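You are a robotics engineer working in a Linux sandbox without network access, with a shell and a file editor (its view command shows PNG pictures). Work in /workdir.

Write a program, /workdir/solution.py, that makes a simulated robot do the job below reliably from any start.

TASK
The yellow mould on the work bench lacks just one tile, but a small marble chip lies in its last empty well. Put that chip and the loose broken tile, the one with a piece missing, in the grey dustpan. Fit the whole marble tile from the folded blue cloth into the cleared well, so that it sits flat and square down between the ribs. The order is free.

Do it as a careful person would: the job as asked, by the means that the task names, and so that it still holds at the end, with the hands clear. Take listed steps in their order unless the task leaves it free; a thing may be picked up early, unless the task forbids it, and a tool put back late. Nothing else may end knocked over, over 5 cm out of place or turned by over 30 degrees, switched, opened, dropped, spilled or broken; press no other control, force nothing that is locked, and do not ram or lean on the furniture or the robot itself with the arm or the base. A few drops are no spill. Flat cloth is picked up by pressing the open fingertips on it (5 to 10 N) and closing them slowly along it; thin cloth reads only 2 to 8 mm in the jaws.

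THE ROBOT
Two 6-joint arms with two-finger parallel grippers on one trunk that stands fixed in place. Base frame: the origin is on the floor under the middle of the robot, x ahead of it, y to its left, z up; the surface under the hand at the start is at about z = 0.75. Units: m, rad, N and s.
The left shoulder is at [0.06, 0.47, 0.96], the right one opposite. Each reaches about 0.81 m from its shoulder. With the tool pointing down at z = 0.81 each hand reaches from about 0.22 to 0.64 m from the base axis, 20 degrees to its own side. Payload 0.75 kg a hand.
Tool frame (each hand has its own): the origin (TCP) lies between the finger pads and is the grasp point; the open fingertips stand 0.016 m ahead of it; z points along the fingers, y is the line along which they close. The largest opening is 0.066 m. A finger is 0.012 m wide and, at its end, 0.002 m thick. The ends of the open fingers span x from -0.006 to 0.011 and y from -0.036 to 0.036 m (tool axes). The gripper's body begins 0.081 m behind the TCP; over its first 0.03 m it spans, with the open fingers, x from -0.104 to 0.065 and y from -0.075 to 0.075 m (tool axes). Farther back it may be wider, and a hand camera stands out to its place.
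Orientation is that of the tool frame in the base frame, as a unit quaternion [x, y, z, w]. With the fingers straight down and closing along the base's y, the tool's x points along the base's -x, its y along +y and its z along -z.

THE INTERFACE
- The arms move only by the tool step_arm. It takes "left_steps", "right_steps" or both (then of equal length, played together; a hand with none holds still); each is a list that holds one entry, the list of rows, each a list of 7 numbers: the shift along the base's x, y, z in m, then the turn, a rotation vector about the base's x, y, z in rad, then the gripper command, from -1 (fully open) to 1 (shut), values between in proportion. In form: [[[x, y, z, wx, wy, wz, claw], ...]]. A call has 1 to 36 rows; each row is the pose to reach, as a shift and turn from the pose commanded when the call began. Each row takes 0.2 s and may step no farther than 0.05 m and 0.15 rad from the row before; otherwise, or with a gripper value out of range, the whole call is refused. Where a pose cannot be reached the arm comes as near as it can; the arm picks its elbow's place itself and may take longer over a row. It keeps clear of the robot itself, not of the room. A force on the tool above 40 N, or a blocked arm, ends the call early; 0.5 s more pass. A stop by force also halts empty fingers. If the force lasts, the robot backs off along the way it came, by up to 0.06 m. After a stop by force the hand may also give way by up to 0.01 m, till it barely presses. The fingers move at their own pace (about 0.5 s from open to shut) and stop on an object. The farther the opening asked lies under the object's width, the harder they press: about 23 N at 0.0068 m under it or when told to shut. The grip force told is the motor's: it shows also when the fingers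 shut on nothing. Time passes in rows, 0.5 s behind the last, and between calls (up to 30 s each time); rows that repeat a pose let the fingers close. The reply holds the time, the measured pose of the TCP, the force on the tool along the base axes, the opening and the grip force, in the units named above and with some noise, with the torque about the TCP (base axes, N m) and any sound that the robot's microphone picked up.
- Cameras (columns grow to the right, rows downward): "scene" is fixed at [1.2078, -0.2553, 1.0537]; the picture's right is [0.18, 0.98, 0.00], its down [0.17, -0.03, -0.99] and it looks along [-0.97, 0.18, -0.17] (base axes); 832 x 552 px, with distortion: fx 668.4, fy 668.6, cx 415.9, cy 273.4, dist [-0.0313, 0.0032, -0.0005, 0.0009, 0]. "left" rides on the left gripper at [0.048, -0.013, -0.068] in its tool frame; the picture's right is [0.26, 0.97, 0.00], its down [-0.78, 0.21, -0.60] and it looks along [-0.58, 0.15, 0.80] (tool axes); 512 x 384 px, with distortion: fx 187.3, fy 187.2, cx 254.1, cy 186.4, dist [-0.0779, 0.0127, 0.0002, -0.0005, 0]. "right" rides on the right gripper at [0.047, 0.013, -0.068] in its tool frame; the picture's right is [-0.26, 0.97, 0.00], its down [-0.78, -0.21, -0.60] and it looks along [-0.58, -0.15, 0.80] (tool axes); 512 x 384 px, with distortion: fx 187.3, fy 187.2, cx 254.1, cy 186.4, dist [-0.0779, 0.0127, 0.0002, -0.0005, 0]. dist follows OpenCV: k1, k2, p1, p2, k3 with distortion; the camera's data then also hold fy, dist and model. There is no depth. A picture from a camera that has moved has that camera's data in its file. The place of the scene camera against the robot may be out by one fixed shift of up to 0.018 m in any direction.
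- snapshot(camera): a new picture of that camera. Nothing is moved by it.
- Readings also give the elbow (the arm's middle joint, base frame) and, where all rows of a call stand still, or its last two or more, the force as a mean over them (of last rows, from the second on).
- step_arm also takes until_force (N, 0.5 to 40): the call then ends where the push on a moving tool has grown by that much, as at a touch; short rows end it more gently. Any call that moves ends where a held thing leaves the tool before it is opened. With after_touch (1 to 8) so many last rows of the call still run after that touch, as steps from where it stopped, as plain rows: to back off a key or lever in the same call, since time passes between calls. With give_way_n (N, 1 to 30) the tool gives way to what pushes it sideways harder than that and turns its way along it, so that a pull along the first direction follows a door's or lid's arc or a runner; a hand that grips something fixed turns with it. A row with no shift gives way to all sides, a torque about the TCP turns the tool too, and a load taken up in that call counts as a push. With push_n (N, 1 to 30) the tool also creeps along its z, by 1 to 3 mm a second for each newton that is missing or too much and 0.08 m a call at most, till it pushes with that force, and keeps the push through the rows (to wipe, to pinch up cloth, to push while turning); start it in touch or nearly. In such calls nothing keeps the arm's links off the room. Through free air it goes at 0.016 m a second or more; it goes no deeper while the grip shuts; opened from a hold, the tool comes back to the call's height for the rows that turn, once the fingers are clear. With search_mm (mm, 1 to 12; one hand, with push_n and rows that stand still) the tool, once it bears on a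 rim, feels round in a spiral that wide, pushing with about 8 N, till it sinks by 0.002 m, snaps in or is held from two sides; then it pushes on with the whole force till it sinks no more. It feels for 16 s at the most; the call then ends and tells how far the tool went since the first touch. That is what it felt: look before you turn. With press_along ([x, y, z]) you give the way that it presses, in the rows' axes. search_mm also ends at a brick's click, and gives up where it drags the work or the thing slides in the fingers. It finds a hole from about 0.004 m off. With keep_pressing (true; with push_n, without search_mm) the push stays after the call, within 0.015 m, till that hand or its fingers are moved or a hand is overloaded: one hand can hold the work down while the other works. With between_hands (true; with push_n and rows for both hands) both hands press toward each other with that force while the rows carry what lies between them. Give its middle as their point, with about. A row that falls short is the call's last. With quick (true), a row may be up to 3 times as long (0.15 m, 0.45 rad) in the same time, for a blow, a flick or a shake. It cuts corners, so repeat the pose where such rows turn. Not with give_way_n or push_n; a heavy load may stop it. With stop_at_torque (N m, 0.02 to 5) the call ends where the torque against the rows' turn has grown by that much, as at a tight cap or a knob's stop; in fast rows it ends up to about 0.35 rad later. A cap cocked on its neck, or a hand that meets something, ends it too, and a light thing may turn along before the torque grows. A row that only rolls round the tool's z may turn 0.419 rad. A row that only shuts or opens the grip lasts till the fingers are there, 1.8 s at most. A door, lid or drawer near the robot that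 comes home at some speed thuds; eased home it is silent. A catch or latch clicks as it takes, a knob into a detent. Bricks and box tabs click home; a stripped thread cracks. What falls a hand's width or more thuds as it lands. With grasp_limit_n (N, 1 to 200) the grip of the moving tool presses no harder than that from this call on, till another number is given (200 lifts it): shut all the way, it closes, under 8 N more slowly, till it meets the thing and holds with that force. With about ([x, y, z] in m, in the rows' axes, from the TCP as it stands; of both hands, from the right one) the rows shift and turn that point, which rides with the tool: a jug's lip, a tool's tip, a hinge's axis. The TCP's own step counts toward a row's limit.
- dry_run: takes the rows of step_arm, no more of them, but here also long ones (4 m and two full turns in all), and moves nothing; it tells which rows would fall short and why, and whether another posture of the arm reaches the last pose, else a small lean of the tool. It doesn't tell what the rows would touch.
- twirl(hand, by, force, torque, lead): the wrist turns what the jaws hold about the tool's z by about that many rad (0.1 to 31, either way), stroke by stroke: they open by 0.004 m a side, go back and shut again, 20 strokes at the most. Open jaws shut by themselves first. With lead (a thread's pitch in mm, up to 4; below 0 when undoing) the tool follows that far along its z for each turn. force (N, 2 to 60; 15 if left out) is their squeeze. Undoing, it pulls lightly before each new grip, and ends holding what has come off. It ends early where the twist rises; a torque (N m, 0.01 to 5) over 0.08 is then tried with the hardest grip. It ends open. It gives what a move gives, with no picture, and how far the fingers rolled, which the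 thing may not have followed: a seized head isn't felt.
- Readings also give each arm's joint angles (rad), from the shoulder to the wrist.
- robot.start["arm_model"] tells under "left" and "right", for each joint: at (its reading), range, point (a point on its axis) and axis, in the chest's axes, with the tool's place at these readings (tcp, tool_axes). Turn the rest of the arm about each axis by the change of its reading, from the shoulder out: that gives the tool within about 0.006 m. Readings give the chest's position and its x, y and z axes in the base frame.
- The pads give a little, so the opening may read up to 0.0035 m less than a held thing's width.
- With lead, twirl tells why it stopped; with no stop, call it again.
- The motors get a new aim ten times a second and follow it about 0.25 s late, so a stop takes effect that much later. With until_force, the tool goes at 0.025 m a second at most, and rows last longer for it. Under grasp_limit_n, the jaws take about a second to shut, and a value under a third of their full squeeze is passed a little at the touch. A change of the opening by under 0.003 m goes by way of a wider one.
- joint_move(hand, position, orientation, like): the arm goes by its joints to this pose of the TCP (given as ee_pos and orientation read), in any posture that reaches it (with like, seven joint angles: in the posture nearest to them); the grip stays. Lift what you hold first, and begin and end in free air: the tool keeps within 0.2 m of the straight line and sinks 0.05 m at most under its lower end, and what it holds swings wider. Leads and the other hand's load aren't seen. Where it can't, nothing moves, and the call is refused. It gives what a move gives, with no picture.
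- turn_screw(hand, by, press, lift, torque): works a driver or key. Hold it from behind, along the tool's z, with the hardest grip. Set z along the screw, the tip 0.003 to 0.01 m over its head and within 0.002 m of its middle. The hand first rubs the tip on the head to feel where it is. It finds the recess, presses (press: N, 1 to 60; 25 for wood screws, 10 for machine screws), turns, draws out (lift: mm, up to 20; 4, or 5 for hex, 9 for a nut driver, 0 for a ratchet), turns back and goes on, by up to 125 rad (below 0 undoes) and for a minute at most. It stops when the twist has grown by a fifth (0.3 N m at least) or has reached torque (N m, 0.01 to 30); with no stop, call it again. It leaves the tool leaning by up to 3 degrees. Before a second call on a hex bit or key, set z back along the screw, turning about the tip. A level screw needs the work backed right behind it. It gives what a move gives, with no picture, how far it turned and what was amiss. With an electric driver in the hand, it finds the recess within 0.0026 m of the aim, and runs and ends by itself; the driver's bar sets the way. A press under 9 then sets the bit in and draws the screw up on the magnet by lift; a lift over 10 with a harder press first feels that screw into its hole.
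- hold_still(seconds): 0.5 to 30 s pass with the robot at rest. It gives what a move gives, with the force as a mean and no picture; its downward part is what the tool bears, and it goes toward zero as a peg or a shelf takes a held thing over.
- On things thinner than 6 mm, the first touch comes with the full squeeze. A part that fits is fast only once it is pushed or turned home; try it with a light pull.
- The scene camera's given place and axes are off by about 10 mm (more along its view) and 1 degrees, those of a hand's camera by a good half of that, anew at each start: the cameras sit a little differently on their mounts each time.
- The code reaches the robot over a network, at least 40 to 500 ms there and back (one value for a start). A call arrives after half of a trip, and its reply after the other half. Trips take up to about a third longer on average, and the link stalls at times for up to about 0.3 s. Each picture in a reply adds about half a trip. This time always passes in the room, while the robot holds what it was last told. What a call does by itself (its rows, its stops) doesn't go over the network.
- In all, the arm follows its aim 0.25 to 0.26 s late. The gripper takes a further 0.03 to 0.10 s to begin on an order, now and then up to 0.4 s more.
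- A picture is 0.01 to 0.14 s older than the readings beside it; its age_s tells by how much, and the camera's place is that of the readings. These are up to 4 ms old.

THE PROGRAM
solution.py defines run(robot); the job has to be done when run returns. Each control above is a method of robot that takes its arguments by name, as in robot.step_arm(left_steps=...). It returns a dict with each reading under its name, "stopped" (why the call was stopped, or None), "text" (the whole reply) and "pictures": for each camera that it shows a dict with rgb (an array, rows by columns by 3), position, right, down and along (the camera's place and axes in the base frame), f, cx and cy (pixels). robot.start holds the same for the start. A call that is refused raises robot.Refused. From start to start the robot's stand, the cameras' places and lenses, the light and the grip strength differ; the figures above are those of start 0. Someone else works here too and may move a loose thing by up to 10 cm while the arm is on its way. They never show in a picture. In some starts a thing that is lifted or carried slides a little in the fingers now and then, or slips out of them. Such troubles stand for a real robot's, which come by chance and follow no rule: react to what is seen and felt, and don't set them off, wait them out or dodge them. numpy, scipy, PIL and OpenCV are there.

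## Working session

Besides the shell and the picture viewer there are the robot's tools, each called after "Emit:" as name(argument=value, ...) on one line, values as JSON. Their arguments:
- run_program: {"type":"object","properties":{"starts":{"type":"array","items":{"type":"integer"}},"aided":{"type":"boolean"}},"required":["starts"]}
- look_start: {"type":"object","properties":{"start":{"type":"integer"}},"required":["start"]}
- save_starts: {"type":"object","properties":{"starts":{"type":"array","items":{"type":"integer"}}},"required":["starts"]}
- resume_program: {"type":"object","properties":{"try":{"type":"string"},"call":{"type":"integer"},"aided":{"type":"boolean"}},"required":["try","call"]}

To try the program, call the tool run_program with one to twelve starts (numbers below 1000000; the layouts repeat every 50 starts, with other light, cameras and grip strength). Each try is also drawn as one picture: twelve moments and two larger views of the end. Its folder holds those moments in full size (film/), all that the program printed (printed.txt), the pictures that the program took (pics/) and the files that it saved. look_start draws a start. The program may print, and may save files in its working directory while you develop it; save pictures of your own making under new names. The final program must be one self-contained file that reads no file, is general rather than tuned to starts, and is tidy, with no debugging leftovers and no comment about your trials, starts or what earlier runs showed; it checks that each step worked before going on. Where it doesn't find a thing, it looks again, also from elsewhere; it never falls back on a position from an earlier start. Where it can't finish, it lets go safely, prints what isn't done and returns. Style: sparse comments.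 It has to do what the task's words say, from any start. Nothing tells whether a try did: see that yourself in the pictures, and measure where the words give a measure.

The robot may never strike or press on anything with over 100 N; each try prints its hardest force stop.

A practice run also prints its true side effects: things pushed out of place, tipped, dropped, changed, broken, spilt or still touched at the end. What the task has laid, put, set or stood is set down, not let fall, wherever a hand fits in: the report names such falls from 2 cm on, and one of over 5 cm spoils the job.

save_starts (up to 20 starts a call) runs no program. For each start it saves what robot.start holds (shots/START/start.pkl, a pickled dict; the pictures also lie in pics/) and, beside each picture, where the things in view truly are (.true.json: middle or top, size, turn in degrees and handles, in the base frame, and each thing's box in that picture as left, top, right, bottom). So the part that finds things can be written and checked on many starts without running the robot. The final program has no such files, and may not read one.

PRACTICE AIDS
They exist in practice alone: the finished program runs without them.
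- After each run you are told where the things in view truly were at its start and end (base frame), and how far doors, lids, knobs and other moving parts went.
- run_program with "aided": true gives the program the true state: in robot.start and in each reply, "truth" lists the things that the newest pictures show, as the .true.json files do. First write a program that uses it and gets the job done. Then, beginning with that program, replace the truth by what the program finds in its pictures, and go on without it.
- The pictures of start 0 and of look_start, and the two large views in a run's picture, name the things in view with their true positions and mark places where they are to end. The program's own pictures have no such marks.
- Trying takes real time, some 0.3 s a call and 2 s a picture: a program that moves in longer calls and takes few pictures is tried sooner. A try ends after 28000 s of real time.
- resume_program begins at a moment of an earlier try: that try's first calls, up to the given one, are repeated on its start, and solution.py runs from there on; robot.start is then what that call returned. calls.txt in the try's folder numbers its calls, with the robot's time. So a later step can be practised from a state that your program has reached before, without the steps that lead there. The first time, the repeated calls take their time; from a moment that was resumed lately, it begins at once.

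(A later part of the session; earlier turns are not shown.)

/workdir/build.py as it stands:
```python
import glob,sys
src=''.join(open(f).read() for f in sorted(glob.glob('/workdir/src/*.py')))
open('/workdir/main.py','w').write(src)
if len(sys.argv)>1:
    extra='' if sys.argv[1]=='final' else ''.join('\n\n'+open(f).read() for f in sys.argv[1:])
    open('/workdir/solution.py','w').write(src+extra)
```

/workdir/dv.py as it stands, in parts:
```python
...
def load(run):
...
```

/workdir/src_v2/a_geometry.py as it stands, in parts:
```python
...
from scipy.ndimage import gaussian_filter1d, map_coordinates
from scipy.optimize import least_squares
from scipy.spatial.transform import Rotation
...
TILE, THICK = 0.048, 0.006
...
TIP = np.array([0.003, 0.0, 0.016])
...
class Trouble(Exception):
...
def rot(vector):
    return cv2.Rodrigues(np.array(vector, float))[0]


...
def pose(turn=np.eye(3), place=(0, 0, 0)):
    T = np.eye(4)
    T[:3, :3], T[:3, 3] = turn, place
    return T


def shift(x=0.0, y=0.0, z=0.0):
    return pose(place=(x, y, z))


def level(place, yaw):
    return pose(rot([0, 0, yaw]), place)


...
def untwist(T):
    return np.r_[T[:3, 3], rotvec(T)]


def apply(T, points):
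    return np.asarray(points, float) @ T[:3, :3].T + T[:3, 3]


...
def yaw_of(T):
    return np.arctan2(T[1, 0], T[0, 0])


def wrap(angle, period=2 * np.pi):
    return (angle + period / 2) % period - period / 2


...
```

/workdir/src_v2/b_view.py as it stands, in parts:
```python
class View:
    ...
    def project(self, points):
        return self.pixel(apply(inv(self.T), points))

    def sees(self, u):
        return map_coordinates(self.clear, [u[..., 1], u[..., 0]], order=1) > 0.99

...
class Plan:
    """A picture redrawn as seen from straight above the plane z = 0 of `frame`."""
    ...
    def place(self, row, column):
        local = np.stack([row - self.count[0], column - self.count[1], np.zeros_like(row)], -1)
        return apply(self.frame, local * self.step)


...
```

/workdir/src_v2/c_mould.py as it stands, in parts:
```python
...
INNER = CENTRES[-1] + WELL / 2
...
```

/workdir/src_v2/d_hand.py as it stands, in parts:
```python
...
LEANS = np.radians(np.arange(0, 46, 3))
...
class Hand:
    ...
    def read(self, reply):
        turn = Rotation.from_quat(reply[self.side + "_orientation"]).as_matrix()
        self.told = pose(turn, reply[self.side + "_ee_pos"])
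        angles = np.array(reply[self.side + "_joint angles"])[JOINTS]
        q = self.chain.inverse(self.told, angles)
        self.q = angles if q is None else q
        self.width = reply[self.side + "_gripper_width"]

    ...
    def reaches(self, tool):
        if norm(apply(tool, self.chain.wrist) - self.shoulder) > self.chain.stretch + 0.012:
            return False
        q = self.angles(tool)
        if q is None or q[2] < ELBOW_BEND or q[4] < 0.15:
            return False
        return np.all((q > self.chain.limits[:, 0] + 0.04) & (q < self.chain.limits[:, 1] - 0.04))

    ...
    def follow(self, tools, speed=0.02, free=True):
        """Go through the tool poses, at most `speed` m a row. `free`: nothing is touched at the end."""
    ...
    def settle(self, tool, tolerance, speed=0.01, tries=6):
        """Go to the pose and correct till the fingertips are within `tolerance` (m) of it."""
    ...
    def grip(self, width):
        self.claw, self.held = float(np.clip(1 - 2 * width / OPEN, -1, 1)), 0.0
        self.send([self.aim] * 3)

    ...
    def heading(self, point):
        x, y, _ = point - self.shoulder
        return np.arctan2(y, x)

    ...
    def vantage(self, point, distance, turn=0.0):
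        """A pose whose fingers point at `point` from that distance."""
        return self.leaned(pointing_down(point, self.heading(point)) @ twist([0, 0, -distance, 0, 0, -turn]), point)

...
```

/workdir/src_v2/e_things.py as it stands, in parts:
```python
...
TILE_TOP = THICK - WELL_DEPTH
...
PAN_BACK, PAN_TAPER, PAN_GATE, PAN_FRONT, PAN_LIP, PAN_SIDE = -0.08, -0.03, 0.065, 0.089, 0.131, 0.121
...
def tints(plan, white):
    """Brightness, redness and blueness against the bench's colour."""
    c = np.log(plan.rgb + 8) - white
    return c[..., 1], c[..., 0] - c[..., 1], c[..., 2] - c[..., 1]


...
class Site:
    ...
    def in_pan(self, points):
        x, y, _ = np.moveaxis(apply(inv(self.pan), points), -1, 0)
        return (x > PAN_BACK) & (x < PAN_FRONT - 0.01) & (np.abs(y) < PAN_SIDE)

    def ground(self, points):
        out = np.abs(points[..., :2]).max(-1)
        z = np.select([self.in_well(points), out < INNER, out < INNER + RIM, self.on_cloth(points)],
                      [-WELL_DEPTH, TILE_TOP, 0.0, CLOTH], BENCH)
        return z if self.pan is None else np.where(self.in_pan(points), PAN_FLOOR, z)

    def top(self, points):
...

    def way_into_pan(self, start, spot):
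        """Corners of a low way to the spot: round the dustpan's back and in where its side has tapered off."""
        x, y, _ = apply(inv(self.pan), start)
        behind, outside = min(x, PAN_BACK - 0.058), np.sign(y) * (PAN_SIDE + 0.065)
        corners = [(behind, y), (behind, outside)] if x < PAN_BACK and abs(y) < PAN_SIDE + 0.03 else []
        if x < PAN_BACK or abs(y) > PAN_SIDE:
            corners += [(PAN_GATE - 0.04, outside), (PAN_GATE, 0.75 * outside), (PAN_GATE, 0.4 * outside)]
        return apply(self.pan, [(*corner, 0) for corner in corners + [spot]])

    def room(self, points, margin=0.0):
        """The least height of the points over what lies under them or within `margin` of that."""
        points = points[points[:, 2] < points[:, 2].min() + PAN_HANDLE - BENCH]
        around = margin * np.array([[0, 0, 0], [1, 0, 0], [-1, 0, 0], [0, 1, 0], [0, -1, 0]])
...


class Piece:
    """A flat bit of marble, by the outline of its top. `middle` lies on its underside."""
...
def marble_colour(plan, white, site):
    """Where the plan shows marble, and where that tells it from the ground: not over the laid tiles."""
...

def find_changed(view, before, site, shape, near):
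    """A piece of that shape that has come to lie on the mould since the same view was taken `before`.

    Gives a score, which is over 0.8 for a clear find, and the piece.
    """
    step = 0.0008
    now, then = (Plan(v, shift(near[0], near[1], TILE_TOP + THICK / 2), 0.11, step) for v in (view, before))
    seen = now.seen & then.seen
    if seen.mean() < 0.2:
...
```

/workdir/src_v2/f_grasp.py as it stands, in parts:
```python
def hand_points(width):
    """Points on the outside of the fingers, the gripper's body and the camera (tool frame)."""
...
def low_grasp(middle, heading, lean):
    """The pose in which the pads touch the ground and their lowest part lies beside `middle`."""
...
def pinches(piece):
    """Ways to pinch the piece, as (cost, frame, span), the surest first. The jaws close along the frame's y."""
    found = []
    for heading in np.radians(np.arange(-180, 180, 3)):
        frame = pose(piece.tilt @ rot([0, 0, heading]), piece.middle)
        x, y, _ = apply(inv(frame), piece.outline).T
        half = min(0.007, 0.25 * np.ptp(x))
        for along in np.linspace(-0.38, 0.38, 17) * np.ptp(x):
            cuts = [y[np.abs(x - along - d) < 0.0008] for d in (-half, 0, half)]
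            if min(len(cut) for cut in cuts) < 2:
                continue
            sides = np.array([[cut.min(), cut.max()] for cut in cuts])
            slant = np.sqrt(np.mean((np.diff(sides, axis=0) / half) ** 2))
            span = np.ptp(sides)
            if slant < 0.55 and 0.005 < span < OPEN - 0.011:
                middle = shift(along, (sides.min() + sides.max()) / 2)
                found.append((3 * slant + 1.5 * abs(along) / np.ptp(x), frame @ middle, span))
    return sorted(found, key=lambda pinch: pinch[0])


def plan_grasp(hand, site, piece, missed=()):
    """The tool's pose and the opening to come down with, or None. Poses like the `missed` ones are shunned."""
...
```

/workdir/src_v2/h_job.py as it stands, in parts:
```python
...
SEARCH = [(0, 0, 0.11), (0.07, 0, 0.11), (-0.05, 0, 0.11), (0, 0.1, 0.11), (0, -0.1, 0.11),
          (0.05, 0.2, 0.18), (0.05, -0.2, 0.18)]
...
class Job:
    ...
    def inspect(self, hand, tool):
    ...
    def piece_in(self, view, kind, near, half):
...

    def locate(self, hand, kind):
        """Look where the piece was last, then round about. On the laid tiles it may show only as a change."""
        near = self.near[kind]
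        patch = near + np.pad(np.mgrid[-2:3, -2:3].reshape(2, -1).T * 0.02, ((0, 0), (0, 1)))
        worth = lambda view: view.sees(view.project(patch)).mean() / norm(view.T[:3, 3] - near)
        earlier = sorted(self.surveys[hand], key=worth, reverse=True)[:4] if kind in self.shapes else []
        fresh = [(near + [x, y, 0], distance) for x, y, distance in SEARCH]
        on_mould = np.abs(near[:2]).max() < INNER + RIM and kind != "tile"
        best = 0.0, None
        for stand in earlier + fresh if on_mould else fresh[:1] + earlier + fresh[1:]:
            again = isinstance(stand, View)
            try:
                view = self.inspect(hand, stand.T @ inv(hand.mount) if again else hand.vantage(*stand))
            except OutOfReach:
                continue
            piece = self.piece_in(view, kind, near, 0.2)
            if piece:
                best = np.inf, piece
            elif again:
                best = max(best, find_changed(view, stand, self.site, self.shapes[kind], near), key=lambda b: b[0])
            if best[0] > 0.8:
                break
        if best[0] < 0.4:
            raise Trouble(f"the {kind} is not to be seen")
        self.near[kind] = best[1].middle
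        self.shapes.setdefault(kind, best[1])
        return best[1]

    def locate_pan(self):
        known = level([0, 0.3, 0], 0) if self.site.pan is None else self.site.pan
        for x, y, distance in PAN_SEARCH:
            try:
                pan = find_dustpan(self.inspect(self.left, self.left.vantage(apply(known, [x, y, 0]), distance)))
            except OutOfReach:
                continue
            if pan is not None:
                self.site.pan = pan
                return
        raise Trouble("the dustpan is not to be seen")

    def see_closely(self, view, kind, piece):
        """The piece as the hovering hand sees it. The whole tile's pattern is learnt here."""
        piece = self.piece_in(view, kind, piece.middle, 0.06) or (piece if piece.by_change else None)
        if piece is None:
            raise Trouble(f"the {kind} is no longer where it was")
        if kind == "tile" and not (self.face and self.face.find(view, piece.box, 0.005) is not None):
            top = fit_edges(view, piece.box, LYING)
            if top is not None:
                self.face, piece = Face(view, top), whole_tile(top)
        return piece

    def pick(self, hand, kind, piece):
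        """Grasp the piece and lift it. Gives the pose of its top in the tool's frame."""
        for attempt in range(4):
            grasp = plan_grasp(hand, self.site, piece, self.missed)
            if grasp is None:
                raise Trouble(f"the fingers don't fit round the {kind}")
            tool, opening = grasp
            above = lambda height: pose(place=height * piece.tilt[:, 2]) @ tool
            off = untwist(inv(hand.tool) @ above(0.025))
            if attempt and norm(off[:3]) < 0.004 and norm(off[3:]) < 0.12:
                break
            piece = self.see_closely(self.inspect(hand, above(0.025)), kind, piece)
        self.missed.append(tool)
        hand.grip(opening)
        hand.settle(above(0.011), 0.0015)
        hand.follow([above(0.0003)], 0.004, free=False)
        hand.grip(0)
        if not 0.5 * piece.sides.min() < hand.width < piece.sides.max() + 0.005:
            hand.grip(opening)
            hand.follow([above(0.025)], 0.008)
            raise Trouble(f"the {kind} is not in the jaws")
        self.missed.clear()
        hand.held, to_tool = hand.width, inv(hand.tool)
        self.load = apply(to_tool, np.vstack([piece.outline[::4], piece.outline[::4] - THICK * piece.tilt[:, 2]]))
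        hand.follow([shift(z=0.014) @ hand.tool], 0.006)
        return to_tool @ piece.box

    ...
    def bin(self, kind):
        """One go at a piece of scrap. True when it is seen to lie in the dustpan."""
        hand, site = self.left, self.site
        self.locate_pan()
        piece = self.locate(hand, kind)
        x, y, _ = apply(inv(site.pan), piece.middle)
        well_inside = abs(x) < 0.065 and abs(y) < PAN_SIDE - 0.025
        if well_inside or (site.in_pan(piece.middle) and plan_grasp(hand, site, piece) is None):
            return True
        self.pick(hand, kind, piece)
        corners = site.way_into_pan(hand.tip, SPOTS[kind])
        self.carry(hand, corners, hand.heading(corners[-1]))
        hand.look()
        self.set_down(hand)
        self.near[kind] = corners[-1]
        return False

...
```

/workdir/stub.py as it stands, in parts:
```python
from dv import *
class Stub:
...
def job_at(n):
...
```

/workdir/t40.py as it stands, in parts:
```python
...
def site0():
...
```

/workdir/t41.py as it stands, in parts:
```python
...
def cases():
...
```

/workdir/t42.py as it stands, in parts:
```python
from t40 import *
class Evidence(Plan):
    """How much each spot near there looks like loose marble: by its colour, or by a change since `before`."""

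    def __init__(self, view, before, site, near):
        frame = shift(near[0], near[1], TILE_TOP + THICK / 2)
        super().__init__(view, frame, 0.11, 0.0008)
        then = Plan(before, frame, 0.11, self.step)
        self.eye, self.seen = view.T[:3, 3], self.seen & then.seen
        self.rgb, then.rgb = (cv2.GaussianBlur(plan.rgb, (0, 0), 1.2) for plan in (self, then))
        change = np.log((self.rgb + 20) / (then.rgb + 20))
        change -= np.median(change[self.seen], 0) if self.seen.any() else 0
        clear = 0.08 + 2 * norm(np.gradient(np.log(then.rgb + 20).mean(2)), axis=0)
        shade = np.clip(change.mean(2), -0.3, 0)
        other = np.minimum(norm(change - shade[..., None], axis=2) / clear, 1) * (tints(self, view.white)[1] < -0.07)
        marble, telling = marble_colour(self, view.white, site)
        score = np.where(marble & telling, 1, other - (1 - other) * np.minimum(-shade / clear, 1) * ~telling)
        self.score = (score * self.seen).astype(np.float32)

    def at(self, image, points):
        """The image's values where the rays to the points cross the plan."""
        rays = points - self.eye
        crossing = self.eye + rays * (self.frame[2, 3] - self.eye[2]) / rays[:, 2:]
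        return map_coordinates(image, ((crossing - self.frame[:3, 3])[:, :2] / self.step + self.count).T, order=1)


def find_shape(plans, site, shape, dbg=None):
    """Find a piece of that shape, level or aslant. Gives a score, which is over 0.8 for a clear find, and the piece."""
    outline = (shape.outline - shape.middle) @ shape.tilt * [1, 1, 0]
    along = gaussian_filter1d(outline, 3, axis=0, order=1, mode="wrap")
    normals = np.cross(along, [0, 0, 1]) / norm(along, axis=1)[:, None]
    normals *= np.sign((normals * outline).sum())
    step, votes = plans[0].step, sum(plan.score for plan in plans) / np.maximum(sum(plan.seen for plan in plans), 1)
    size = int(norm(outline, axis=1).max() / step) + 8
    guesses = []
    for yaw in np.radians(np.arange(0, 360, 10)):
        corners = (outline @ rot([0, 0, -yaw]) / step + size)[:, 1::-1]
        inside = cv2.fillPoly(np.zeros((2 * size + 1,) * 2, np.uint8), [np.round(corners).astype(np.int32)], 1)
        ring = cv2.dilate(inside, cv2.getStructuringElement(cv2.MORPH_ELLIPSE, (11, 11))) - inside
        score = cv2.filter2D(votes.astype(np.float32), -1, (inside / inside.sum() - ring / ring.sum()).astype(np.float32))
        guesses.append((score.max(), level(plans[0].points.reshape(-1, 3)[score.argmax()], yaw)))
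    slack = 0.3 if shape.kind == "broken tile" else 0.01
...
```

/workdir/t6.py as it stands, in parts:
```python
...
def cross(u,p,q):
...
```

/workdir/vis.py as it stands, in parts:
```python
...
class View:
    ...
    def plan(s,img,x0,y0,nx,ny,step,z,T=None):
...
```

View /workdir/tmp/a.png

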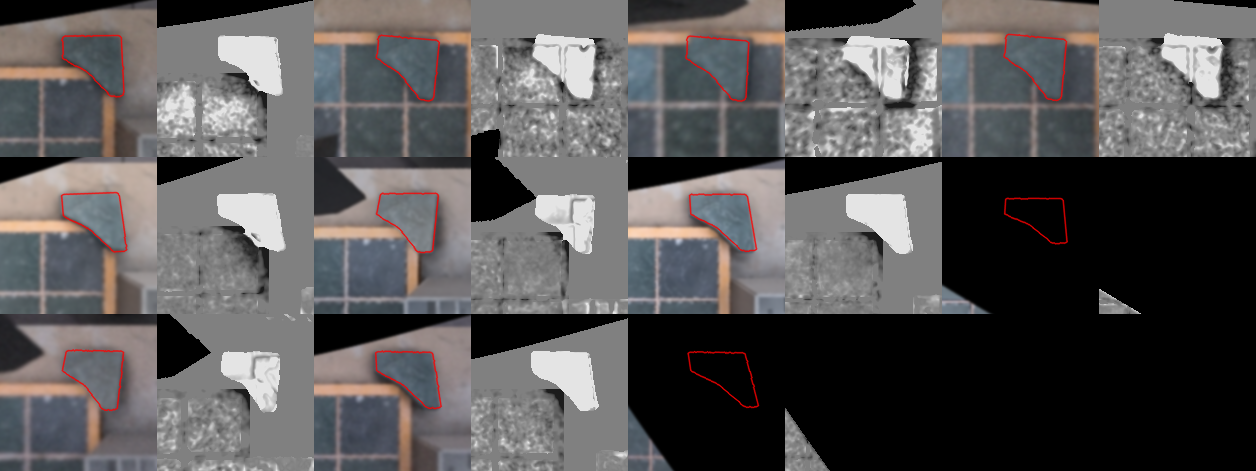

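```bash
cd /workdir && python3 - <<'EOF'
s=open('src/e_things.py').read()
i=s.index('def find_changed')
s=s[:i]+'''class Evidence(Plan):
    """How much each spot near there looks like loose marble: by its colour, or by a change since `before`."""

    def __init__(self, view, before, site, near):
        frame = shift(near[0], near[1], TILE_TOP + THICK / 2)
        super().__init__(view, frame, 0.11, 0.0008)
        then = Plan(before, frame, 0.11, self.step)
        self.eye, self.seen = view.T[:3, 3], self.seen & then.seen
        self.rgb, then.rgb = (cv2.GaussianBlur(plan.rgb, (0, 0), 1.2) for plan in (self, then))
        change = np.log((self.rgb + 20) / (then.rgb + 20))
        change -= np.median(change[self.seen], 0) if self.seen.any() else 0
        clear = 0.08 + 2 * norm(np.gradient(np.log(then.rgb + 20).mean(2)), axis=0)
        shade = np.clip(change.mean(2), -0.3, 0)
        other = np.minimum(norm(change - shade[..., None], axis=2) / clear, 1) * (tints(self, view.white)[1] < -0.07)
        marble, telling = marble_colour(self, view.white, site)
        score = np.where(marble & telling, 1, other - (1 - other) * np.minimum(-shade / clear, 1) * ~telling)
        self.score = (score * self.seen).astype(np.float32)
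        self.blurred = {size: cv2.GaussianBlur(self.score, (0, 0), size / self.step) for size in (0.002, 0.0008)}

    def contrast(self, points, outward, size):
        """How much more like marble it is inside an outline than outside."""
        rays = np.vstack([points - 1.5 * size * outward, points + 1.5 * size * outward]) - self.eye
        crossing = self.eye + rays * (self.frame[2, 3] - self.eye[2]) / rays[:, 2:] - self.frame[:3, 3]
        values = map_coordinates(self.blurred[size], (crossing[:, :2] / self.step + self.count).T, order=1)
        return np.subtract(*values.reshape(2, -1)).mean()


def match_outline(plans, outline):
    """The best place of a level outline at each turn, as (score, pose), the best first."""
    step = plans[0].step
    votes = (sum(plan.score for plan in plans) / np.maximum(sum(plan.seen for plan in plans), 1)).astype(np.float32)
    size = int(norm(outline, axis=1).max() / step) + 8
    matches = []
    for yaw in np.radians(np.arange(0, 360, 10)):
        corners = (outline @ rot([0, 0, -yaw]) / step + size)[:, 1::-1]
        inside = cv2.fillPoly(np.zeros((2 * size + 1,) * 2, np.uint8), [np.round(corners).astype(np.int32)], 1)
        ring = cv2.dilate(inside, cv2.getStructuringElement(cv2.MORPH_ELLIPSE, (11, 11))) - inside
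        score = cv2.filter2D(votes, -1, (inside / inside.sum() - ring / ring.sum()).astype(np.float32))
        matches.append((score.max(), level(plans[0].points.reshape(-1, 3)[score.argmax()], yaw)))
    return sorted(matches, key=lambda match: -match[0])


def find_shape(plans, site, shape):
    """A piece of that shape, lying level or aslant. Gives a score, which is over 0.6 for a clear find, and the piece."""
    outline = (shape.outline - shape.middle) * [1, 1, 0]
    normals = np.cross(gaussian_filter1d(outline, 3, axis=0, order=1, mode="wrap"), [0, 0, 1])
    normals *= np.sign((normals * outline).sum()) / norm(normals, axis=1)[:, None]
    sparse = slice(None, None, max(1, len(outline) // 70))
    units = np.array([0.003, 0.003, 0.1] + [0.0 if shape.kind == "chip" else 0.2] * 2)

    def resting(d):
        x, y, yaw, roll, pitch = d
        T = pose(rot([roll, pitch, 0]) @ rot([0, 0, yaw]), [x, y, 0])
        underside = apply(T, 0.9 * outline[sparse] - [0, 0, THICK / 2])
        return shift(z=np.max(site.ground(underside) - underside[:, 2])) @ T

    def cost(d, start, size):
        T = resting(start + d * units)
        points, outward = apply(T, outline[sparse]), normals[sparse] @ T[:3, :3].T
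        return 8 * T[2, 3] - np.mean([plan.contrast(points, outward, size) for plan in plans])

    matches, fits = match_outline(plans, outline), []
    for _, T in matches[:6]:
        best = np.r_[T[:2, 3], yaw_of(T), 0, 0]
        for size in plans[0].blurred:
            fit = minimize(cost, np.zeros(5), (best, size), "Nelder-Mead",
                           options={"initial_simplex": np.eye(6, 5), "xatol": 0.03, "fatol": 0.001})
            best = best + fit.x * units
        fits.append((fit.fun, resting(best)))
    T = min(fits, key=lambda fit: fit[0])[1]
    piece = Piece(apply(T, outline + [0, 0, THICK / 2]), T[:3, :3] @ rot([0, 0, -yaw_of(T)]))
    piece.by_change = True
    return matches[0][0], piece
'''
s=s.replace('''    def way_into_pan(self''','''    def is_level_under(self, piece):
        return np.ptp(self.top(piece.outline + 0.15 * (piece.middle - piece.outline))) < 0.001

    def way_into_pan(self''')
open('src/e_things.py','w').write(s)
s=open('src/a_geometry.py').read()
s=s.replace('import least_squares','import least_squares, minimize')
open('src/a_geometry.py','w').write(s)
EOF
python3 build.py && cat > t43.py <<'EOF'
from t40 import *
C=pickle.load(open('tmp/cases.pkl','rb'))
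for run,name,shape,t,use in C:
    t0=time.time()
    plans=[Evidence(v,b,site0(),t[0]+[.01,-.01,0]) for i,v,b in use[:3]]
    s,p=find_shape(plans,site0(),shape)
    off=rot([0,0,np.radians(t[1]+90)])@((shape.middle-[-.1595,.1815,0])*[1,1,0]) if name=='broken tile' else 0
    print(run,name[:6],len(plans),'s %.2f'%s,'err',(p.middle+p.tilt[:,2]*0.003-t[0]-off)*1000,'tilt',np.degrees(p.tilt[:2,2]),t[2],'%.1fs'%(time.time()-t0), shape.kind)
# false finds
V=load('021_start21'); survey=V[:6]
rep=[]
for i,v in enumerate(V[14:130],14):
    b=min(survey,key=lambda s:norm(untwist(inv(s.T)@v.T)*[1,1,1,.2,.2,.2]))
    if norm(untwist(inv(b.T)@v.T)*[1,1,1,.2,.2,.2])<0.012: rep.append((i,v,b))
sh={n:[c[2] for c in C if c[0]=='021_start21' and c[1]==n][0] for n in ('broken tile','marble chip')}
for k in range(0,len(rep)-3,5):
    for near in ([-.1,.12,0],[0,.12,0]):
        plans=[Evidence(v,b,site0(),near) for i,v,b in rep[k:k+3]]
        r=[match_outline(plans,(x.outline-x.middle)*[1,1,0])[0] for x in sh.values()]
        print([i for i,_,_ in rep[k:k+3]],[(round(float(a),2),(T[:2,3]*1000).round().tolist()) for a,T in r])
EOF
python3 t43.py
```

```text
018_start4 broken 2 s 1.19 err [-3.  -0.6  3.2] tilt [-4.3 -4.5] 0 0.7s broken tile
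018_start4 broken 2 s 1.14 err [-3.2 -0.9  3.1] tilt [-7.3  4. ] 0 0.8s broken tile
018_start4 broken 2 s 1.02 err [-3.8  0.2  4.6] tilt [-13.9   2.3] 0 1.1s broken tile
018_start4 marble 2 s 1.21 err [-0.   0.8  1. ] tilt [0. 0.] 0 0.8s chip
018_start4 marble 2 s 1.13 err [-1.9  2.9  1. ] tilt [0. 0.] 0 0.7s chip
018_start4 marble 2 s 1.11 err [-2.1  3.   1. ] tilt [0. 0.] 0 0.7s chip
018_start4 marble 2 s 1.02 err [-1.6  1.7  1. ] tilt [0. 0.] 0 0.8s chip
018_start4 marble 2 s 1.07 err [-2.3  2.3  1. ] tilt [0. 0.] 0 0.7s chip
018_start6 broken 2 s 1.30 err [-1.3 -0.1  2.2] tilt [-3.3 -2.9] 0 0.8s broken tile
018_start6 broken 2 s 1.07 err [-1.8 -0.   1.9] tilt [-3.8  2.9] 0 0.7s broken tile
018_start7 broken 2 s 1.34 err [-0.8  0.5  3.2] tilt [-3.  -5.9] 0 0.7s broken tile
018_start7 broken 2 s 1.26 err [-3.3  0.5  3.5] tilt [-6.4  5.8] 0 0.8s broken tile
018_start7 broken 2 s 1.12 err [-2.2  1.6  2.4] tilt [-4.2  4.2] 0 0.7s broken tile
018_start7 marble 2 s 1.27 err [0.  0.9 1. ] tilt [0. 0.] 0 0.8s chip
018_start7 marble 2 s 1.27 err [-0.4 -0.3  1. ] tilt [0. 0.] 0 0.7s chip
018_start7 marble 2 s 1.18 err [-1.3  1.6  1. ] tilt [0. 0.] 0 0.8s chip
018_start7 marble 2 s 0.93 err [-1.3  0.7  1. ] tilt [0. 0.] 0 0.9s chip
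018_start7 marble 2 s 1.09 err [-2.2  3.3  1. ] tilt [0. 0.] 0 0.9s chip
021_start20 broken 1 s 0.95 err [-1.9  0.8 -0.4] tilt [-13.2  -5.8] 19 0.7s broken tile
021_start20 broken 3 s 0.94 err [0.4 1.5 2.2] tilt [0.5 7.2] 0 0.9s broken tile
021_start21 broken 1 s 0.90 err [-2.3 -0.2 -0.3] tilt [-17.1  -4.9] 22 0.7s broken tile
021_start21 marble 1 s 0.93 err [-6.4 -0.7  1. ] tilt [0. 0.] 0 0.7s chip
021_start21 marble 1 s 1.33 err [-7.5 -2.4  1. ] tilt [0. 0.] 0 0.5s chip
021_start22 broken 3 s 0.88 err [-1.   1.1 -0.2] tilt [-12.6  -2.2] 18 0.9s broken tile
021_start22 marble 1 s 1.24 err [-0.5  0.9  1. ] tilt [0. 0.] 0 0.6s chip
021_start23 broken 3 s 0.85 err [-1.3 -0.9 -0.1] tilt [-9.5 -1.5] 19 0.8s broken tile
021_start23 marble 1 s 1.10 err [-3.7 -0.1  1. ] tilt [0. 0.] 180 0.6s chip
[15, 16, 17] [(0.2, [2.0, 126.0]), (0.43, [1.0, 10.0])]
[15, 16, 17] [(0.19, [18.0, 134.0]), (0.44, [1.0, 10.0])]
[29, 30, 31] [(0.32, [-95.0, 214.0]), (0.62, [-63.0, 207.0])]
[29, 30, 31] [(0.35, [18.0, 131.0]), (0.69, [41.0, 177.0])]
[43, 44, 53] [(0.3, [-97.0, 214.0]), (0.48, [-46.0, 187.0])]
[43, 44, 53] [(0.29, [76.0, 81.0]), (0.49, [-46.0, 187.0])]
[56, 62, 63] [(0.29, [-97.0, 214.0]), (0.49, [-47.0, 187.0])]
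[56, 62, 63] [(0.29, [78.0, 124.0]), (0.51, [-47.0, 187.0])]
[71, 72, 73] [(0.33, [-98.0, 201.0]), (0.5, [-48.0, 190.0])]
[71, 72, 73] [(0.33, [78.0, 30.0]), (0.51, [-48.0, 190.0])]
[83, 84, 85] [(0.33, [2.0, 124.0]), (0.57, [-48.0, 187.0])]
[83, 84, 85] [(0.34, [18.0, 130.0]), (0.66, [98.0, 22.0])]
[95, 96, 103] [(0.34, [2.0, 131.0]), (0.46, [-59.0, 208.0])]
[95, 96, 103] [(0.33, [18.0, 133.0]), (0.48, [-59.0, 208.0])]
[106, 118, 119] [(0.33, [-96.0, 198.0]), (0.83, [-122.0, 146.0])]
[106, 118, 119] [(0.31, [26.0, 130.0]), (0.58, [-110.0, 206.0])]
```

```bash
cd /workdir && python3 - <<'EOF'
s=open('src/e_things.py').read()
s=s.replace('''    def contrast(self, points, outward, size):
        """How much more like marble it is inside an outline than outside."""
        rays = np.vstack([points - 1.5 * size * outward, points + 1.5 * size * outward]) - self.eye
''','''    def contrast(self, T, outline, normals, size):
        """How much more like marble it is inside the silhouette of a piece at T than outside."""
        side_shows = ((inv(T)[:3, 3] + self.eye @ T[:3, :3] - outline) * normals).sum(1) > 0
        edge = outline + np.outer(0.5 - side_shows, [0, 0, THICK])
        rays = apply(T, np.vstack([edge - 1.5 * size * normals, edge + 1.5 * size * normals])) - self.eye
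''').replace("inv(T)[:3, 3] + self.eye @ T[:3, :3] - outline","apply(inv(T), self.eye) - outline")
s=s.replace('''    units = np.array([0.003, 0.003, 0.1] + [0.0 if shape.kind == "chip" else 0.2] * 2)

    def resting(d):
        x, y, yaw, roll, pitch = d
''','''    units = np.array([0.001, 0.003, 0.003, 0.1] + [0.0 if shape.kind == "chip" else 0.2] * 2)

    def resting(d):
        _, x, y, yaw, roll, pitch = d
''')
s=s.replace('''        T = resting(start + d * units)
        points, outward = apply(T, outline[sparse]), normals[sparse] @ T[:3, :3].T
        return 8 * T[2, 3] - np.mean([plan.contrast(points, outward, size) for plan in plans])
''','''        d = start + d * units
        T, blurred = resting(d), outline[sparse] + d[0] * normals[sparse]
        return LAMBDA * T[2, 3] - np.mean([plan.contrast(T, blurred, normals[sparse], size) for plan in plans])
''')
s=s.replace("best = np.r_[T[:2, 3], yaw_of(T), 0, 0]","best = np.r_[0, T[:2, 3], yaw_of(T), 0, 0]").replace("minimize(cost, np.zeros(5)","minimize(cost, np.zeros(6)").replace("np.eye(6, 5)","np.eye(7, 6)")
open('src/e_things.py','w').write(s)
EOF
python3 build.py && cat > t44.py <<'EOF'
from t40 import *
import main
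C=pickle.load(open('tmp/cases.pkl','rb'))
for run,name,shape,t,use in C:
    if name!='broken tile': continue
    plans=[Evidence(v,b,site0(),t[0]+[.01,-.01,0]) for i,v,b in use[:3]]
    plans=[p for p in plans if p.seen.mean()>.2]
    out=''
    for main.LAMBDA in (8,20,40):
        s,p=find_shape(plans,site0(),shape)
        off=rot([0,0,np.radians(t[1]+90)])@((shape.middle-[-.1595,.1815,0])*[1,1,0]) if name=='broken tile' else 0
        out+=f' | {(p.middle+p.tilt[:,2]*0.003-t[0]-off)*1000} {np.degrees(p.tilt[:2,2])}'
    print(run[2:],len(plans),t[2],out)
EOF
python3 t44.py
```

```text
8_start4 2 0  | [-2.7 -0.5  1.6] [-1.  -3.5] | [-2.3 -0.4  0. ] [ 0. -0.] | [-2.3 -0.4  0. ] [0. 0.]
8_start4 2 0  | [-2.5 -0.7  1.3] [0.1 3.6] | [-2.3 -1.   0.4] [0.2 1.3] | [-2.1 -1.1  0. ] [0.  0.1]
8_start4 2 0  | [-1.8 -0.1  0.5] [ 1.1 -1.4] | [-1.6 -0.1  0.1] [ 0.3 -0.3] | [-1.5 -0.1  0. ] [ 0. -0.]
8_start6 2 0  | [-0.8  0.1  0.1] [-0.2 -0.2] | [-0.8  0.1  0. ] [ 0. -0.] | [-0.7  0.1  0. ] [0. 0.]
8_start6 2 0  | [-1.5 -0.1  0.3] [ 0.8 -0.6] | [-1.5 -0.2  0. ] [0. 0.] | [-1.5 -0.1  0. ] [0. 0.]
8_start7 2 0  | [-0.4  0.7  0. ] [0. 0.] | [-0.5  0.8  0. ] [-0.  0.] | [-0.5  0.8  0. ] [0. 0.]
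8_start7 2 0  | [-3.   0.4  1.9] [2.9 2. ] | [-2.8  0.3  0.1] [0.  0.4] | [-2.8  0.3  0. ] [ 0. -0.]
8_start7 2 0  | [-2.7  0.9  0.1] [-0.2 -0. ] | [-2.7  1.   0.1] [-0.  -0.1] | [-2.7  1.   0. ] [-0.  0.]
1_start20 1 19  | [-1.9  0.6 -0.7] [-23.5  -0.8] | [-1.8  1.2 -2.4] [-19.1   0.4] | [-0.6  1.6 -2.7] [-12.4   6.1]
1_start20 3 0  | [0.4 1.  0.4] [0.2 1.4] | [0.5 1.  0. ] [0.  0.1] | [0.5 1.  0. ] [-0.  0.]
1_start21 1 22  | [-2.3  0.  -1.9] [-24.7  -0.3] | [-2.1  0.8 -2.9] [-19.7   1.2] | [-0.2  0.5 -3.6] [-13.7   5.1]
1_start22 2 18  | [-0.9  1.1 -0.5] [-14.7  -2.4] | [-1.   1.  -0.6] [-20.9   0.5] | [-1.  1. -1.] [-19.7   0.3]
1_start23 3 19  | [-1.4 -0.7 -0.6] [-15.8  -1.7] | [-1.4 -0.7 -0.9] [-17.4  -1.1] | [-1.6 -0.7 -1.6] [-18.3   0.2]
```

```bash
cd /workdir && sed -i 's/return LAMBDA \* T\[2, 3\]/return 20 * T[2, 3]/' src/e_things.py && python3 build.py && cat > t45.py <<'EOF'
from t40 import *
C=pickle.load(open('tmp/cases.pkl','rb'))
done=set()
for run,name,shape,t,use in C:
    if (run,name) in done: continue
    done.add((run,name))
    P=pinches(shape); groups={}
    for cost,frame,span in P:
        h=round(np.degrees(wrap(yaw_of(frame),np.pi))/15)*15
        l=apply(inv(frame),shape.middle); 
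        x=apply(inv(frame),shape.outline)[:,0]
        slant=(cost-1.5*abs(l[0])/np.ptp(x))/3
        groups.setdefault(h,(round(cost,2),round(slant,2),round(span*1000),round(l[0]*1000)))
    print(run,name,dict(list(groups.items())[:7]))
EOF
python3 t45.py | sed 's/np.float64//g'
```

```text
018_start4 broken tile {0: ((0.28), (0.0), 47, 9), -15: ((0.62), (0.16), 50, 5), 15: ((0.99), (0.23), 48, 10), -90: ((1.01), (0.22), 49, 11), 60: ((1.12), (0.37), 39, 0), -75: ((1.12), (0.28), 50, 9), 75: ((1.2), (0.28), 30, -14)}
018_start4 marble chip {75: ((0.35), (0.09), 7, -1), 90: ((0.4), (0.13), 7, 0), 60: ((0.5), (0.17), 8, 0), -90: ((0.66), (0.2), 8, 1), -15: ((0.89), (0.27), 13, 0), 0: ((0.96), (0.32), 13, 0), -75: ((0.96), (0.27), 8, -1)}
018_start6 broken tile {0: ((0.37), (0.05), 48, -7), -15: ((0.63), (0.19), 50, 2), -90: ((1.03), (0.23), 50, -12), 75: ((1.12), (0.3), 35, -8), 15: ((1.15), (0.31), 49, -8), 60: ((1.16), (0.36), 42, 3), -75: ((1.24), (0.34), 52, -7)}
018_start7 broken tile {0: ((0.33), (0.04), 48, -7), -15: ((0.58), (0.14), 50, 5), -90: ((1.03), (0.22), 49, 12), 75: ((1.13), (0.26), 30, -14), 60: ((1.18), (0.39), 39, 0), -75: ((1.19), (0.3), 50, -9), 30: ((1.36), (0.45), 42, 0)}
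018_start7 marble chip {75: ((0.35), (0.09), 7, 1), 60: ((0.48), (0.16), 7, 0), 90: ((0.59), (0.2), 8, 0), -90: ((0.73), (0.2), 8, 1), -15: ((0.92), (0.31), 13, 0), -30: ((0.93), (0.31), 12, 0), 0: ((1.0), (0.31), 13, 0)}
021_start20 broken tile {0: ((0.21), (0.0), 47, -7), -15: ((0.64), (0.14), 50, -7), 75: ((1.08), (0.27), 32, -11), 60: ((1.11), (0.37), 39, 0), -90: ((1.33), (0.32), 49, 11), 15: ((1.36), (0.38), 49, 8), 45: ((1.37), (0.46), 40, 0)}
021_start21 broken tile {0: ((0.29), (0.0), 47, 9), -15: ((0.62), (0.16), 50, 5), -90: ((1.06), (0.23), 49, 11), 15: ((1.09), (0.29), 48, 8), 60: ((1.1), (0.37), 39, 0), 75: ((1.12), (0.26), 30, 13), 45: ((1.25), (0.42), 39, 0)}
021_start21 marble chip {75: ((0.21), (0.04), 7, 1), 90: ((0.36), (0.12), 7, 0), 60: ((0.37), (0.12), 7, 0), 0: ((0.5), (0.14), 11, 0), -15: ((0.56), (0.19), 11, 0), -90: ((0.61), (0.2), 7, 0), -75: ((0.95), (0.32), 8, 0)}
021_start22 broken tile {0: ((0.29), (-0.0), 48, -9), -15: ((0.62), (0.16), 51, -5), -90: ((0.96), (0.2), 50, 12), 15: ((0.98), (0.23), 48, -10), -75: ((1.1), (0.3), 52, 7), 75: ((1.1), (0.3), 34, -9), 60: ((1.13), (0.38), 41, 0)}
021_start22 marble chip {75: ((0.34), (0.11), 7, 0), 90: ((0.39), (0.13), 7, 0), 0: ((0.49), (0.16), 13, 0), 60: ((0.53), (0.18), 8, 0), -15: ((0.63), (0.19), 13, 0), -90: ((0.64), (0.19), 8, -1), -75: ((0.94), (0.29), 8, 1)}
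021_start23 broken tile {0: ((0.28), (0.0), 47, 9), -15: ((0.63), (0.16), 50, -5), -90: ((1.07), (0.24), 49, -11), 60: ((1.1), (0.37), 39, 0), 75: ((1.1), (0.3), 34, -8), 15: ((1.12), (0.28), 48, -10), -75: ((1.18), (0.32), 51, 7)}
021_start23 marble chip {75: ((0.3), (0.08), 6, 1), -15: ((0.43), (0.14), 12, 0), 90: ((0.44), (0.1), 6, -1), 60: ((0.46), (0.15), 7, 0), -90: ((0.55), (0.16), 7, -1), -30: ((0.69), (0.18), 11, -1), 0: ((0.96), (0.32), 12, 0)}
```

```bash
cd /workdir && python3 - <<'EOF'
s=open('src/f_grasp.py').read()
s=s.replace("half = min(0.007, 0.25 * np.ptp(x))","half = min(0.005, 0.25 * np.ptp(x))")
s=s.replace("if slant < 0.55 and","if slant < limit and").replace("    found = []\n","    found, limit = [], 0.35 if piece.kind == \"chip\" else 0.2\n")
open('src/f_grasp.py','w').write(s)
EOF
python3 build.py; python3 t45.py | sed 's/np.float64//g'
```

```text
018_start4 broken tile {0: ((0.21), (-0.0), 47, -7), -90: ((0.59), (0.05), 48, 14), -15: ((0.6), (0.18), 50, 2), -75: ((0.71), (0.14), 50, 9), 15: ((0.71), (0.14), 49, 10)}
018_start4 marble chip {75: ((0.35), (0.09), 7, -1), 90: ((0.4), (0.13), 7, 0), 60: ((0.5), (0.17), 8, 0), -90: ((0.66), (0.2), 8, 1), -15: ((0.89), (0.27), 13, 0), 0: ((0.96), (0.32), 13, 0), -75: ((0.96), (0.27), 8, -1)}
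018_start6 broken tile {0: ((0.37), (0.05), 48, 7), -90: ((0.59), (0.05), 49, 14), -15: ((0.6), (0.18), 50, 2), -75: ((0.7), (0.14), 51, 9), 15: ((0.73), (0.15), 50, 11), 90: ((0.8), (0.13), 49, 14)}
018_start7 broken tile {0: ((0.36), (0.05), 48, -7), -15: ((0.49), (0.14), 50, 2), -90: ((0.68), (0.11), 49, 12), 15: ((0.79), (0.17), 49, -10), 90: ((0.8), (0.13), 48, 14), -75: ((0.81), (0.17), 50, -9)}
018_start7 marble chip {75: ((0.35), (0.09), 7, 1), 60: ((0.48), (0.16), 7, 0), 90: ((0.59), (0.2), 8, 0), -90: ((0.73), (0.2), 8, 1), -15: ((0.92), (0.31), 13, 0), -30: ((0.93), (0.31), 12, 0), 0: ((1.0), (0.31), 13, 0)}
021_start20 broken tile {0: ((0.3), (0.05), 48, -5), -15: ((0.57), (0.14), 49, 5), -90: ((0.78), (0.14), 49, 11), 15: ((0.78), (0.16), 49, -10), -75: ((0.83), (0.18), 50, 9), 90: ((0.96), (0.18), 49, -14)}
021_start21 broken tile {0: ((0.21), (-0.0), 47, -7), -15: ((0.54), (0.16), 49, -2), -90: ((0.62), (0.09), 49, -11), 15: ((0.68), (0.13), 48, -10), -75: ((0.68), (0.13), 50, 9)}
021_start21 marble chip {75: ((0.21), (0.04), 7, 1), 90: ((0.36), (0.12), 7, 0), 60: ((0.37), (0.12), 7, 0), 0: ((0.5), (0.14), 11, 0), -15: ((0.56), (0.19), 11, 0), -90: ((0.61), (0.2), 7, 0), -75: ((0.95), (0.32), 8, 0)}
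021_start22 broken tile {0: ((0.21), (-0.0), 48, -7), -15: ((0.55), (0.16), 50, 2), -90: ((0.63), (0.09), 50, -12), 15: ((0.67), (0.13), 49, 10), -75: ((0.83), (0.18), 51, -9)}
021_start22 marble chip {75: ((0.34), (0.11), 7, 0), 90: ((0.39), (0.13), 7, 0), 0: ((0.49), (0.16), 13, 0), 60: ((0.53), (0.18), 8, 0), -15: ((0.63), (0.19), 13, 0), -90: ((0.64), (0.19), 8, -1), -75: ((0.94), (0.29), 8, 1)}
021_start23 broken tile {0: ((0.28), (0.0), 47, 9), -15: ((0.57), (0.19), 51, 0), -90: ((0.7), (0.09), 49, 14), -75: ((0.7), (0.14), 50, -9), 15: ((0.72), (0.15), 49, -11), 90: ((0.92), (0.17), 49, 14)}
021_start23 marble chip {75: ((0.3), (0.08), 6, 1), -15: ((0.43), (0.14), 12, 0), 90: ((0.44), (0.1), 6, -1), 60: ((0.46), (0.15), 7, 0), -90: ((0.55), (0.16), 7, -1), -30: ((0.69), (0.18), 11, -1), 0: ((0.96), (0.32), 12, 0)}
```

```bash
cd /workdir && python3 - <<'EOF'
s=open('src/f_grasp.py').read()
s+='''

def plan_drag(hand, site, piece):
    """A pose of the shut fingers on the piece and a shift that draws it from what stands by, or None."""
    bearings, length = np.radians(np.arange(0, 360, 15)), piece.sides.max()
    around = (length / 2 + 0.012) * np.c_[np.cos(bearings), np.sin(bearings), 0 * bearings]
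    away = -site.top(piece.middle + around) @ around
    if piece.middle[0] < -INNER:
        away[0] = max(away[0], 0.0)  # never toward the bench's edge
    if norm(away) < 1e-6:
        return None
    away *= (0.008 + 0.35 * length) / norm(away)
    top, points = piece.middle + THICK * piece.tilt[:, 2], hand_points(0.0)
    ahead = piece.outline[np.argmax(piece.outline @ away)]
    for share in (0.0, 0.3, 0.6, 0.8):
        for lean in LEANS:
            for turn in np.radians([0, 30, -30, 60, -60, 90, -90, 120, -120]):
                tool = low_grasp(top + share * (ahead - top), hand.heading(top) + turn, lean)
                if site.room(apply(tool, points), 0.002) > -0.002 and hand.reaches(tool):
                    return tool, pose(place=away)
    return None
'''
open('src/f_grasp.py','w').write(s)

s=open('src/h_job.py').read()
a=s.index('    def locate(self, hand, kind):'); b=s.index('    def locate_pan')
s=s[:a]+'''    def compare(self, hand, kind, near):
        """Repeat the best three earlier views of that place. Gives a score and the piece that has come there."""
        patch = near + np.pad(np.mgrid[-2:3, -2:3].reshape(2, -1).T * 0.02, ((0, 0), (0, 1)))
        earlier = sorted(self.surveys[hand], key=lambda v: -v.sees(v.project(patch)).mean() / norm(v.T[:3, 3] - near))
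        plans = [Evidence(self.inspect(hand, view.T @ inv(hand.mount)), view, self.site, near) for view in earlier[:3]]
        return find_shape(plans, self.site, self.shapes[kind])

    def locate(self, hand, kind):
        """Look where the piece was last, then round about. Scrap on the laid tiles or aslant takes several views."""
        near, best = self.near[kind], (0.0, None)
        for k, (x, y, distance) in enumerate(SEARCH):
            try:
                piece = self.piece_in(self.inspect(hand, hand.vantage(near + [x, y, 0], distance)), kind, near, 0.2)
                if piece and (kind not in self.shapes or self.site.is_level_under(piece)):
                    best = np.inf, piece
                elif kind in self.shapes and (piece or k == 0):
                    best = max(best, self.compare(hand, kind, piece.middle if piece else near), key=lambda b: b[0])
            except OutOfReach:
                continue
            if best[0] > 0.8:
                break
        score, piece = best
        if score < 0.5:
            raise Trouble(f"the {kind} is not to be seen")
        self.near[kind] = piece.middle
        if kind != "tile":
            self.shapes.setdefault(kind, piece)
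        return piece

'''+s[b:]
s=s.replace('''        piece = self.piece_in(view, kind, piece.middle, 0.06) or (piece if piece.by_change else None)
        if piece is None:
''','''        if piece.by_change:
            return piece
        piece = self.piece_in(view, kind, piece.middle, 0.06)
        if piece is None:
''')
s=s.replace('''    def pick(self, hand, kind, piece):''','''    def drag(self, hand, piece):
        plan = plan_drag(hand, self.site, piece)
        if plan is not None:
            tool, away = plan
            self.inspect(hand, shift(z=0.02) @ tool)
            hand.grip(0)
            hand.settle(shift(z=0.006) @ tool, 0.001)
            pressed = shift(z=-0.003) @ tool
            hand.follow([pressed, away @ pressed, away @ shift(z=0.02) @ tool], 0.004, free=False)

    def pick(self, hand, kind, piece):''')
s=s.replace('''            if grasp is None:
                raise Trouble(f"the fingers''','''            if grasp is None:
                self.drag(hand, piece)
                raise Trouble(f"the fingers''')
s=s.replace('''        well_inside = abs(x) < 0.065 and abs(y) < PAN_SIDE - 0.025
        if well_inside or (site.in_pan(piece.middle) and plan_grasp(hand, site, piece) is None):
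            return True
''','''        if abs(x) < 0.06 and abs(y) < PAN_SIDE - 0.035 and piece.tilt[2, 2] > 0.99:
            return True
''')
open('src/h_job.py','w').write(s)
EOF
python3 build.py && cat > t46.py <<'EOF'
from stub import *
from t40 import *
C=pickle.load(open('tmp/cases.pkl','rb'))
B=[c[2] for c in C if c[1]=='broken tile'][0]; K=[c[2] for c in C if c[1]!='broken tile'][0]
def put(shape,x,y,yaw,site):
    m=np.array([x,y,0.]); m[2]=site.ground(m)
    return Piece(apply(level(m,np.radians(yaw)),shape.outline-shape.middle))
for n in (2,0):
  j=job_at(n); h=j.left
  for shape,x,y,yaw in [(K,-.11,-.009,0),(K,-.145,-.042,0),(K,-.1275,-.009,0),(K,-.11,-.0255,0),(K,-.147,-.01,0),(B,-.164,.25,0),(B,-.164,.27,0),(B,-.164,.28,0),(B,-.164,.287,0),(B,-.15,.27,0),(B,.02,.205,0),(B,.02,.2,90),(K,.02,.182,0),(B,-.192,.1,0),(B,-.185,.1,180)]:
    p=put(shape,x,y,yaw,j.site); t0=time.time()
    g=plan_grasp(h,j.site,p); t1=time.time(); d=None if g else plan_drag(h,j.site,p)
    tell=lambda T:f'{apply(T,TIP)*1000} lean {np.degrees(np.arccos(-T[2,2])):.0f}'
    print(n,shape.kind,x,y,yaw,'grasp '+tell(g[0]) if g else 'drag '+tell(d[0])+f' by {d[1][:3,3]*1000}' if d else 'NONE','%.1f %.1f'%(t1-t0,time.time()-t1))
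EOF
python3 t46.py
```

```text
2 chip -0.11 -0.009 0 drag [-110.   -9.    1.] lean 0 by [-8.8 -8.8  0. ] 1.5 0.0
2 chip -0.145 -0.042 0 drag [-144.7  -42.6    1.5] lean 6 by [-0.2 12.5  0. ] 1.5 0.0
2 chip -0.1275 -0.009 0 grasp [-127.3  -10.8   -5. ] lean 0 0.5 0.0
2 chip -0.11 -0.0255 0 grasp [-106.9  -26.    -1.4] lean 27 1.3 0.0
2 chip -0.147 -0.01 0 drag [-147.  -10.    1.] lean 0 by [ -5.4 -11.2   0. ] 1.5 0.0
2 broken tile -0.164 0.25 0 drag [-163.5  252.    -0.4] lean 18 by [  0. -25.   0.] 0.4 0.1
2 broken tile -0.164 0.27 0 drag [-174.1  255.6   -0.1] lean 21 by [  0. -25.   0.] 0.4 0.4
2 broken tile -0.164 0.28 0 NONE 0.4 0.6
2 broken tile -0.164 0.287 0 grasp [-170.9  282.7   -8. ] lean 0 0.1 0.0
2 broken tile -0.15 0.27 0 drag [-160.2  255.6   -0.1] lean 21 by [ -3.9 -24.7   0. ] 0.4 0.3
2 broken tile 0.02 0.205 0 grasp [ 25.  218.7  -3. ] lean 0 0.2 0.0
2 broken tile 0.02 0.2 90 grasp [ 24.  195.1  -3. ] lean 0 0.1 0.0
2 chip 0.02 0.182 0 NONE 1.3 0.4
2 broken tile -0.192 0.1 0 grasp [-198.9   95.7   -8. ] lean 0 0.1 0.0
2 broken tile -0.185 0.1 180 grasp [-178.1  104.3   -8. ] lean 0 0.1 0.0
0 chip -0.11 -0.009 0 drag [-107.8  -12.1    3.6] lean 30 by [-8.8 -8.8  0. ] 1.6 0.1
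0 chip -0.145 -0.042 0 drag [-142.9  -45.4    3.8] lean 33 by [-0.2 12.5  0. ] 1.6 0.1
0 chip -0.1275 -0.009 0 grasp [-127.3  -12.4   -1.4] lean 33 1.0 0.0
0 chip -0.11 -0.0255 0 drag [-107.7  -28.8    3.8] lean 33 by [-12.5   0.    0. ] 1.7 0.1
0 chip -0.147 -0.01 0 drag [-145.4  -12.4    3.1] lean 24 by [ -5.4 -11.2   0. ] 1.9 0.1
0 broken tile -0.164 0.25 0 drag [-163.7  251.6   -0.7] lean 15 by [  0. -25.   0.] 0.5 0.2
0 broken tile -0.164 0.27 0 drag [-174.3  255.6   -0.1] lean 21 by [  0. -25.   0.] 0.5 0.6
0 broken tile -0.164 0.28 0 NONE 0.7 0.6
0 broken tile -0.164 0.287 0 grasp [-170.9  282.7   -8. ] lean 0 0.1 0.0
0 broken tile -0.15 0.27 0 drag [-160.4  255.2   -0.4] lean 18 by [ -3.9 -24.7   0. ] 0.4 0.4
0 broken tile 0.02 0.205 0 grasp [ 25.1 212.9  -1.1] lean 21 0.3 0.0
0 broken tile 0.02 0.2 90 grasp [ 24.3 188.7   0.1] lean 36 0.4 0.0
0 chip 0.02 0.182 0 NONE 1.8 0.6
0 broken tile -0.192 0.1 0 grasp [-198.9   95.7   -8. ] lean 0 0.1 0.0
0 broken tile -0.185 0.1 180 grasp [-178.1  104.3   -8. ] lean 0 0.1 0.0
```

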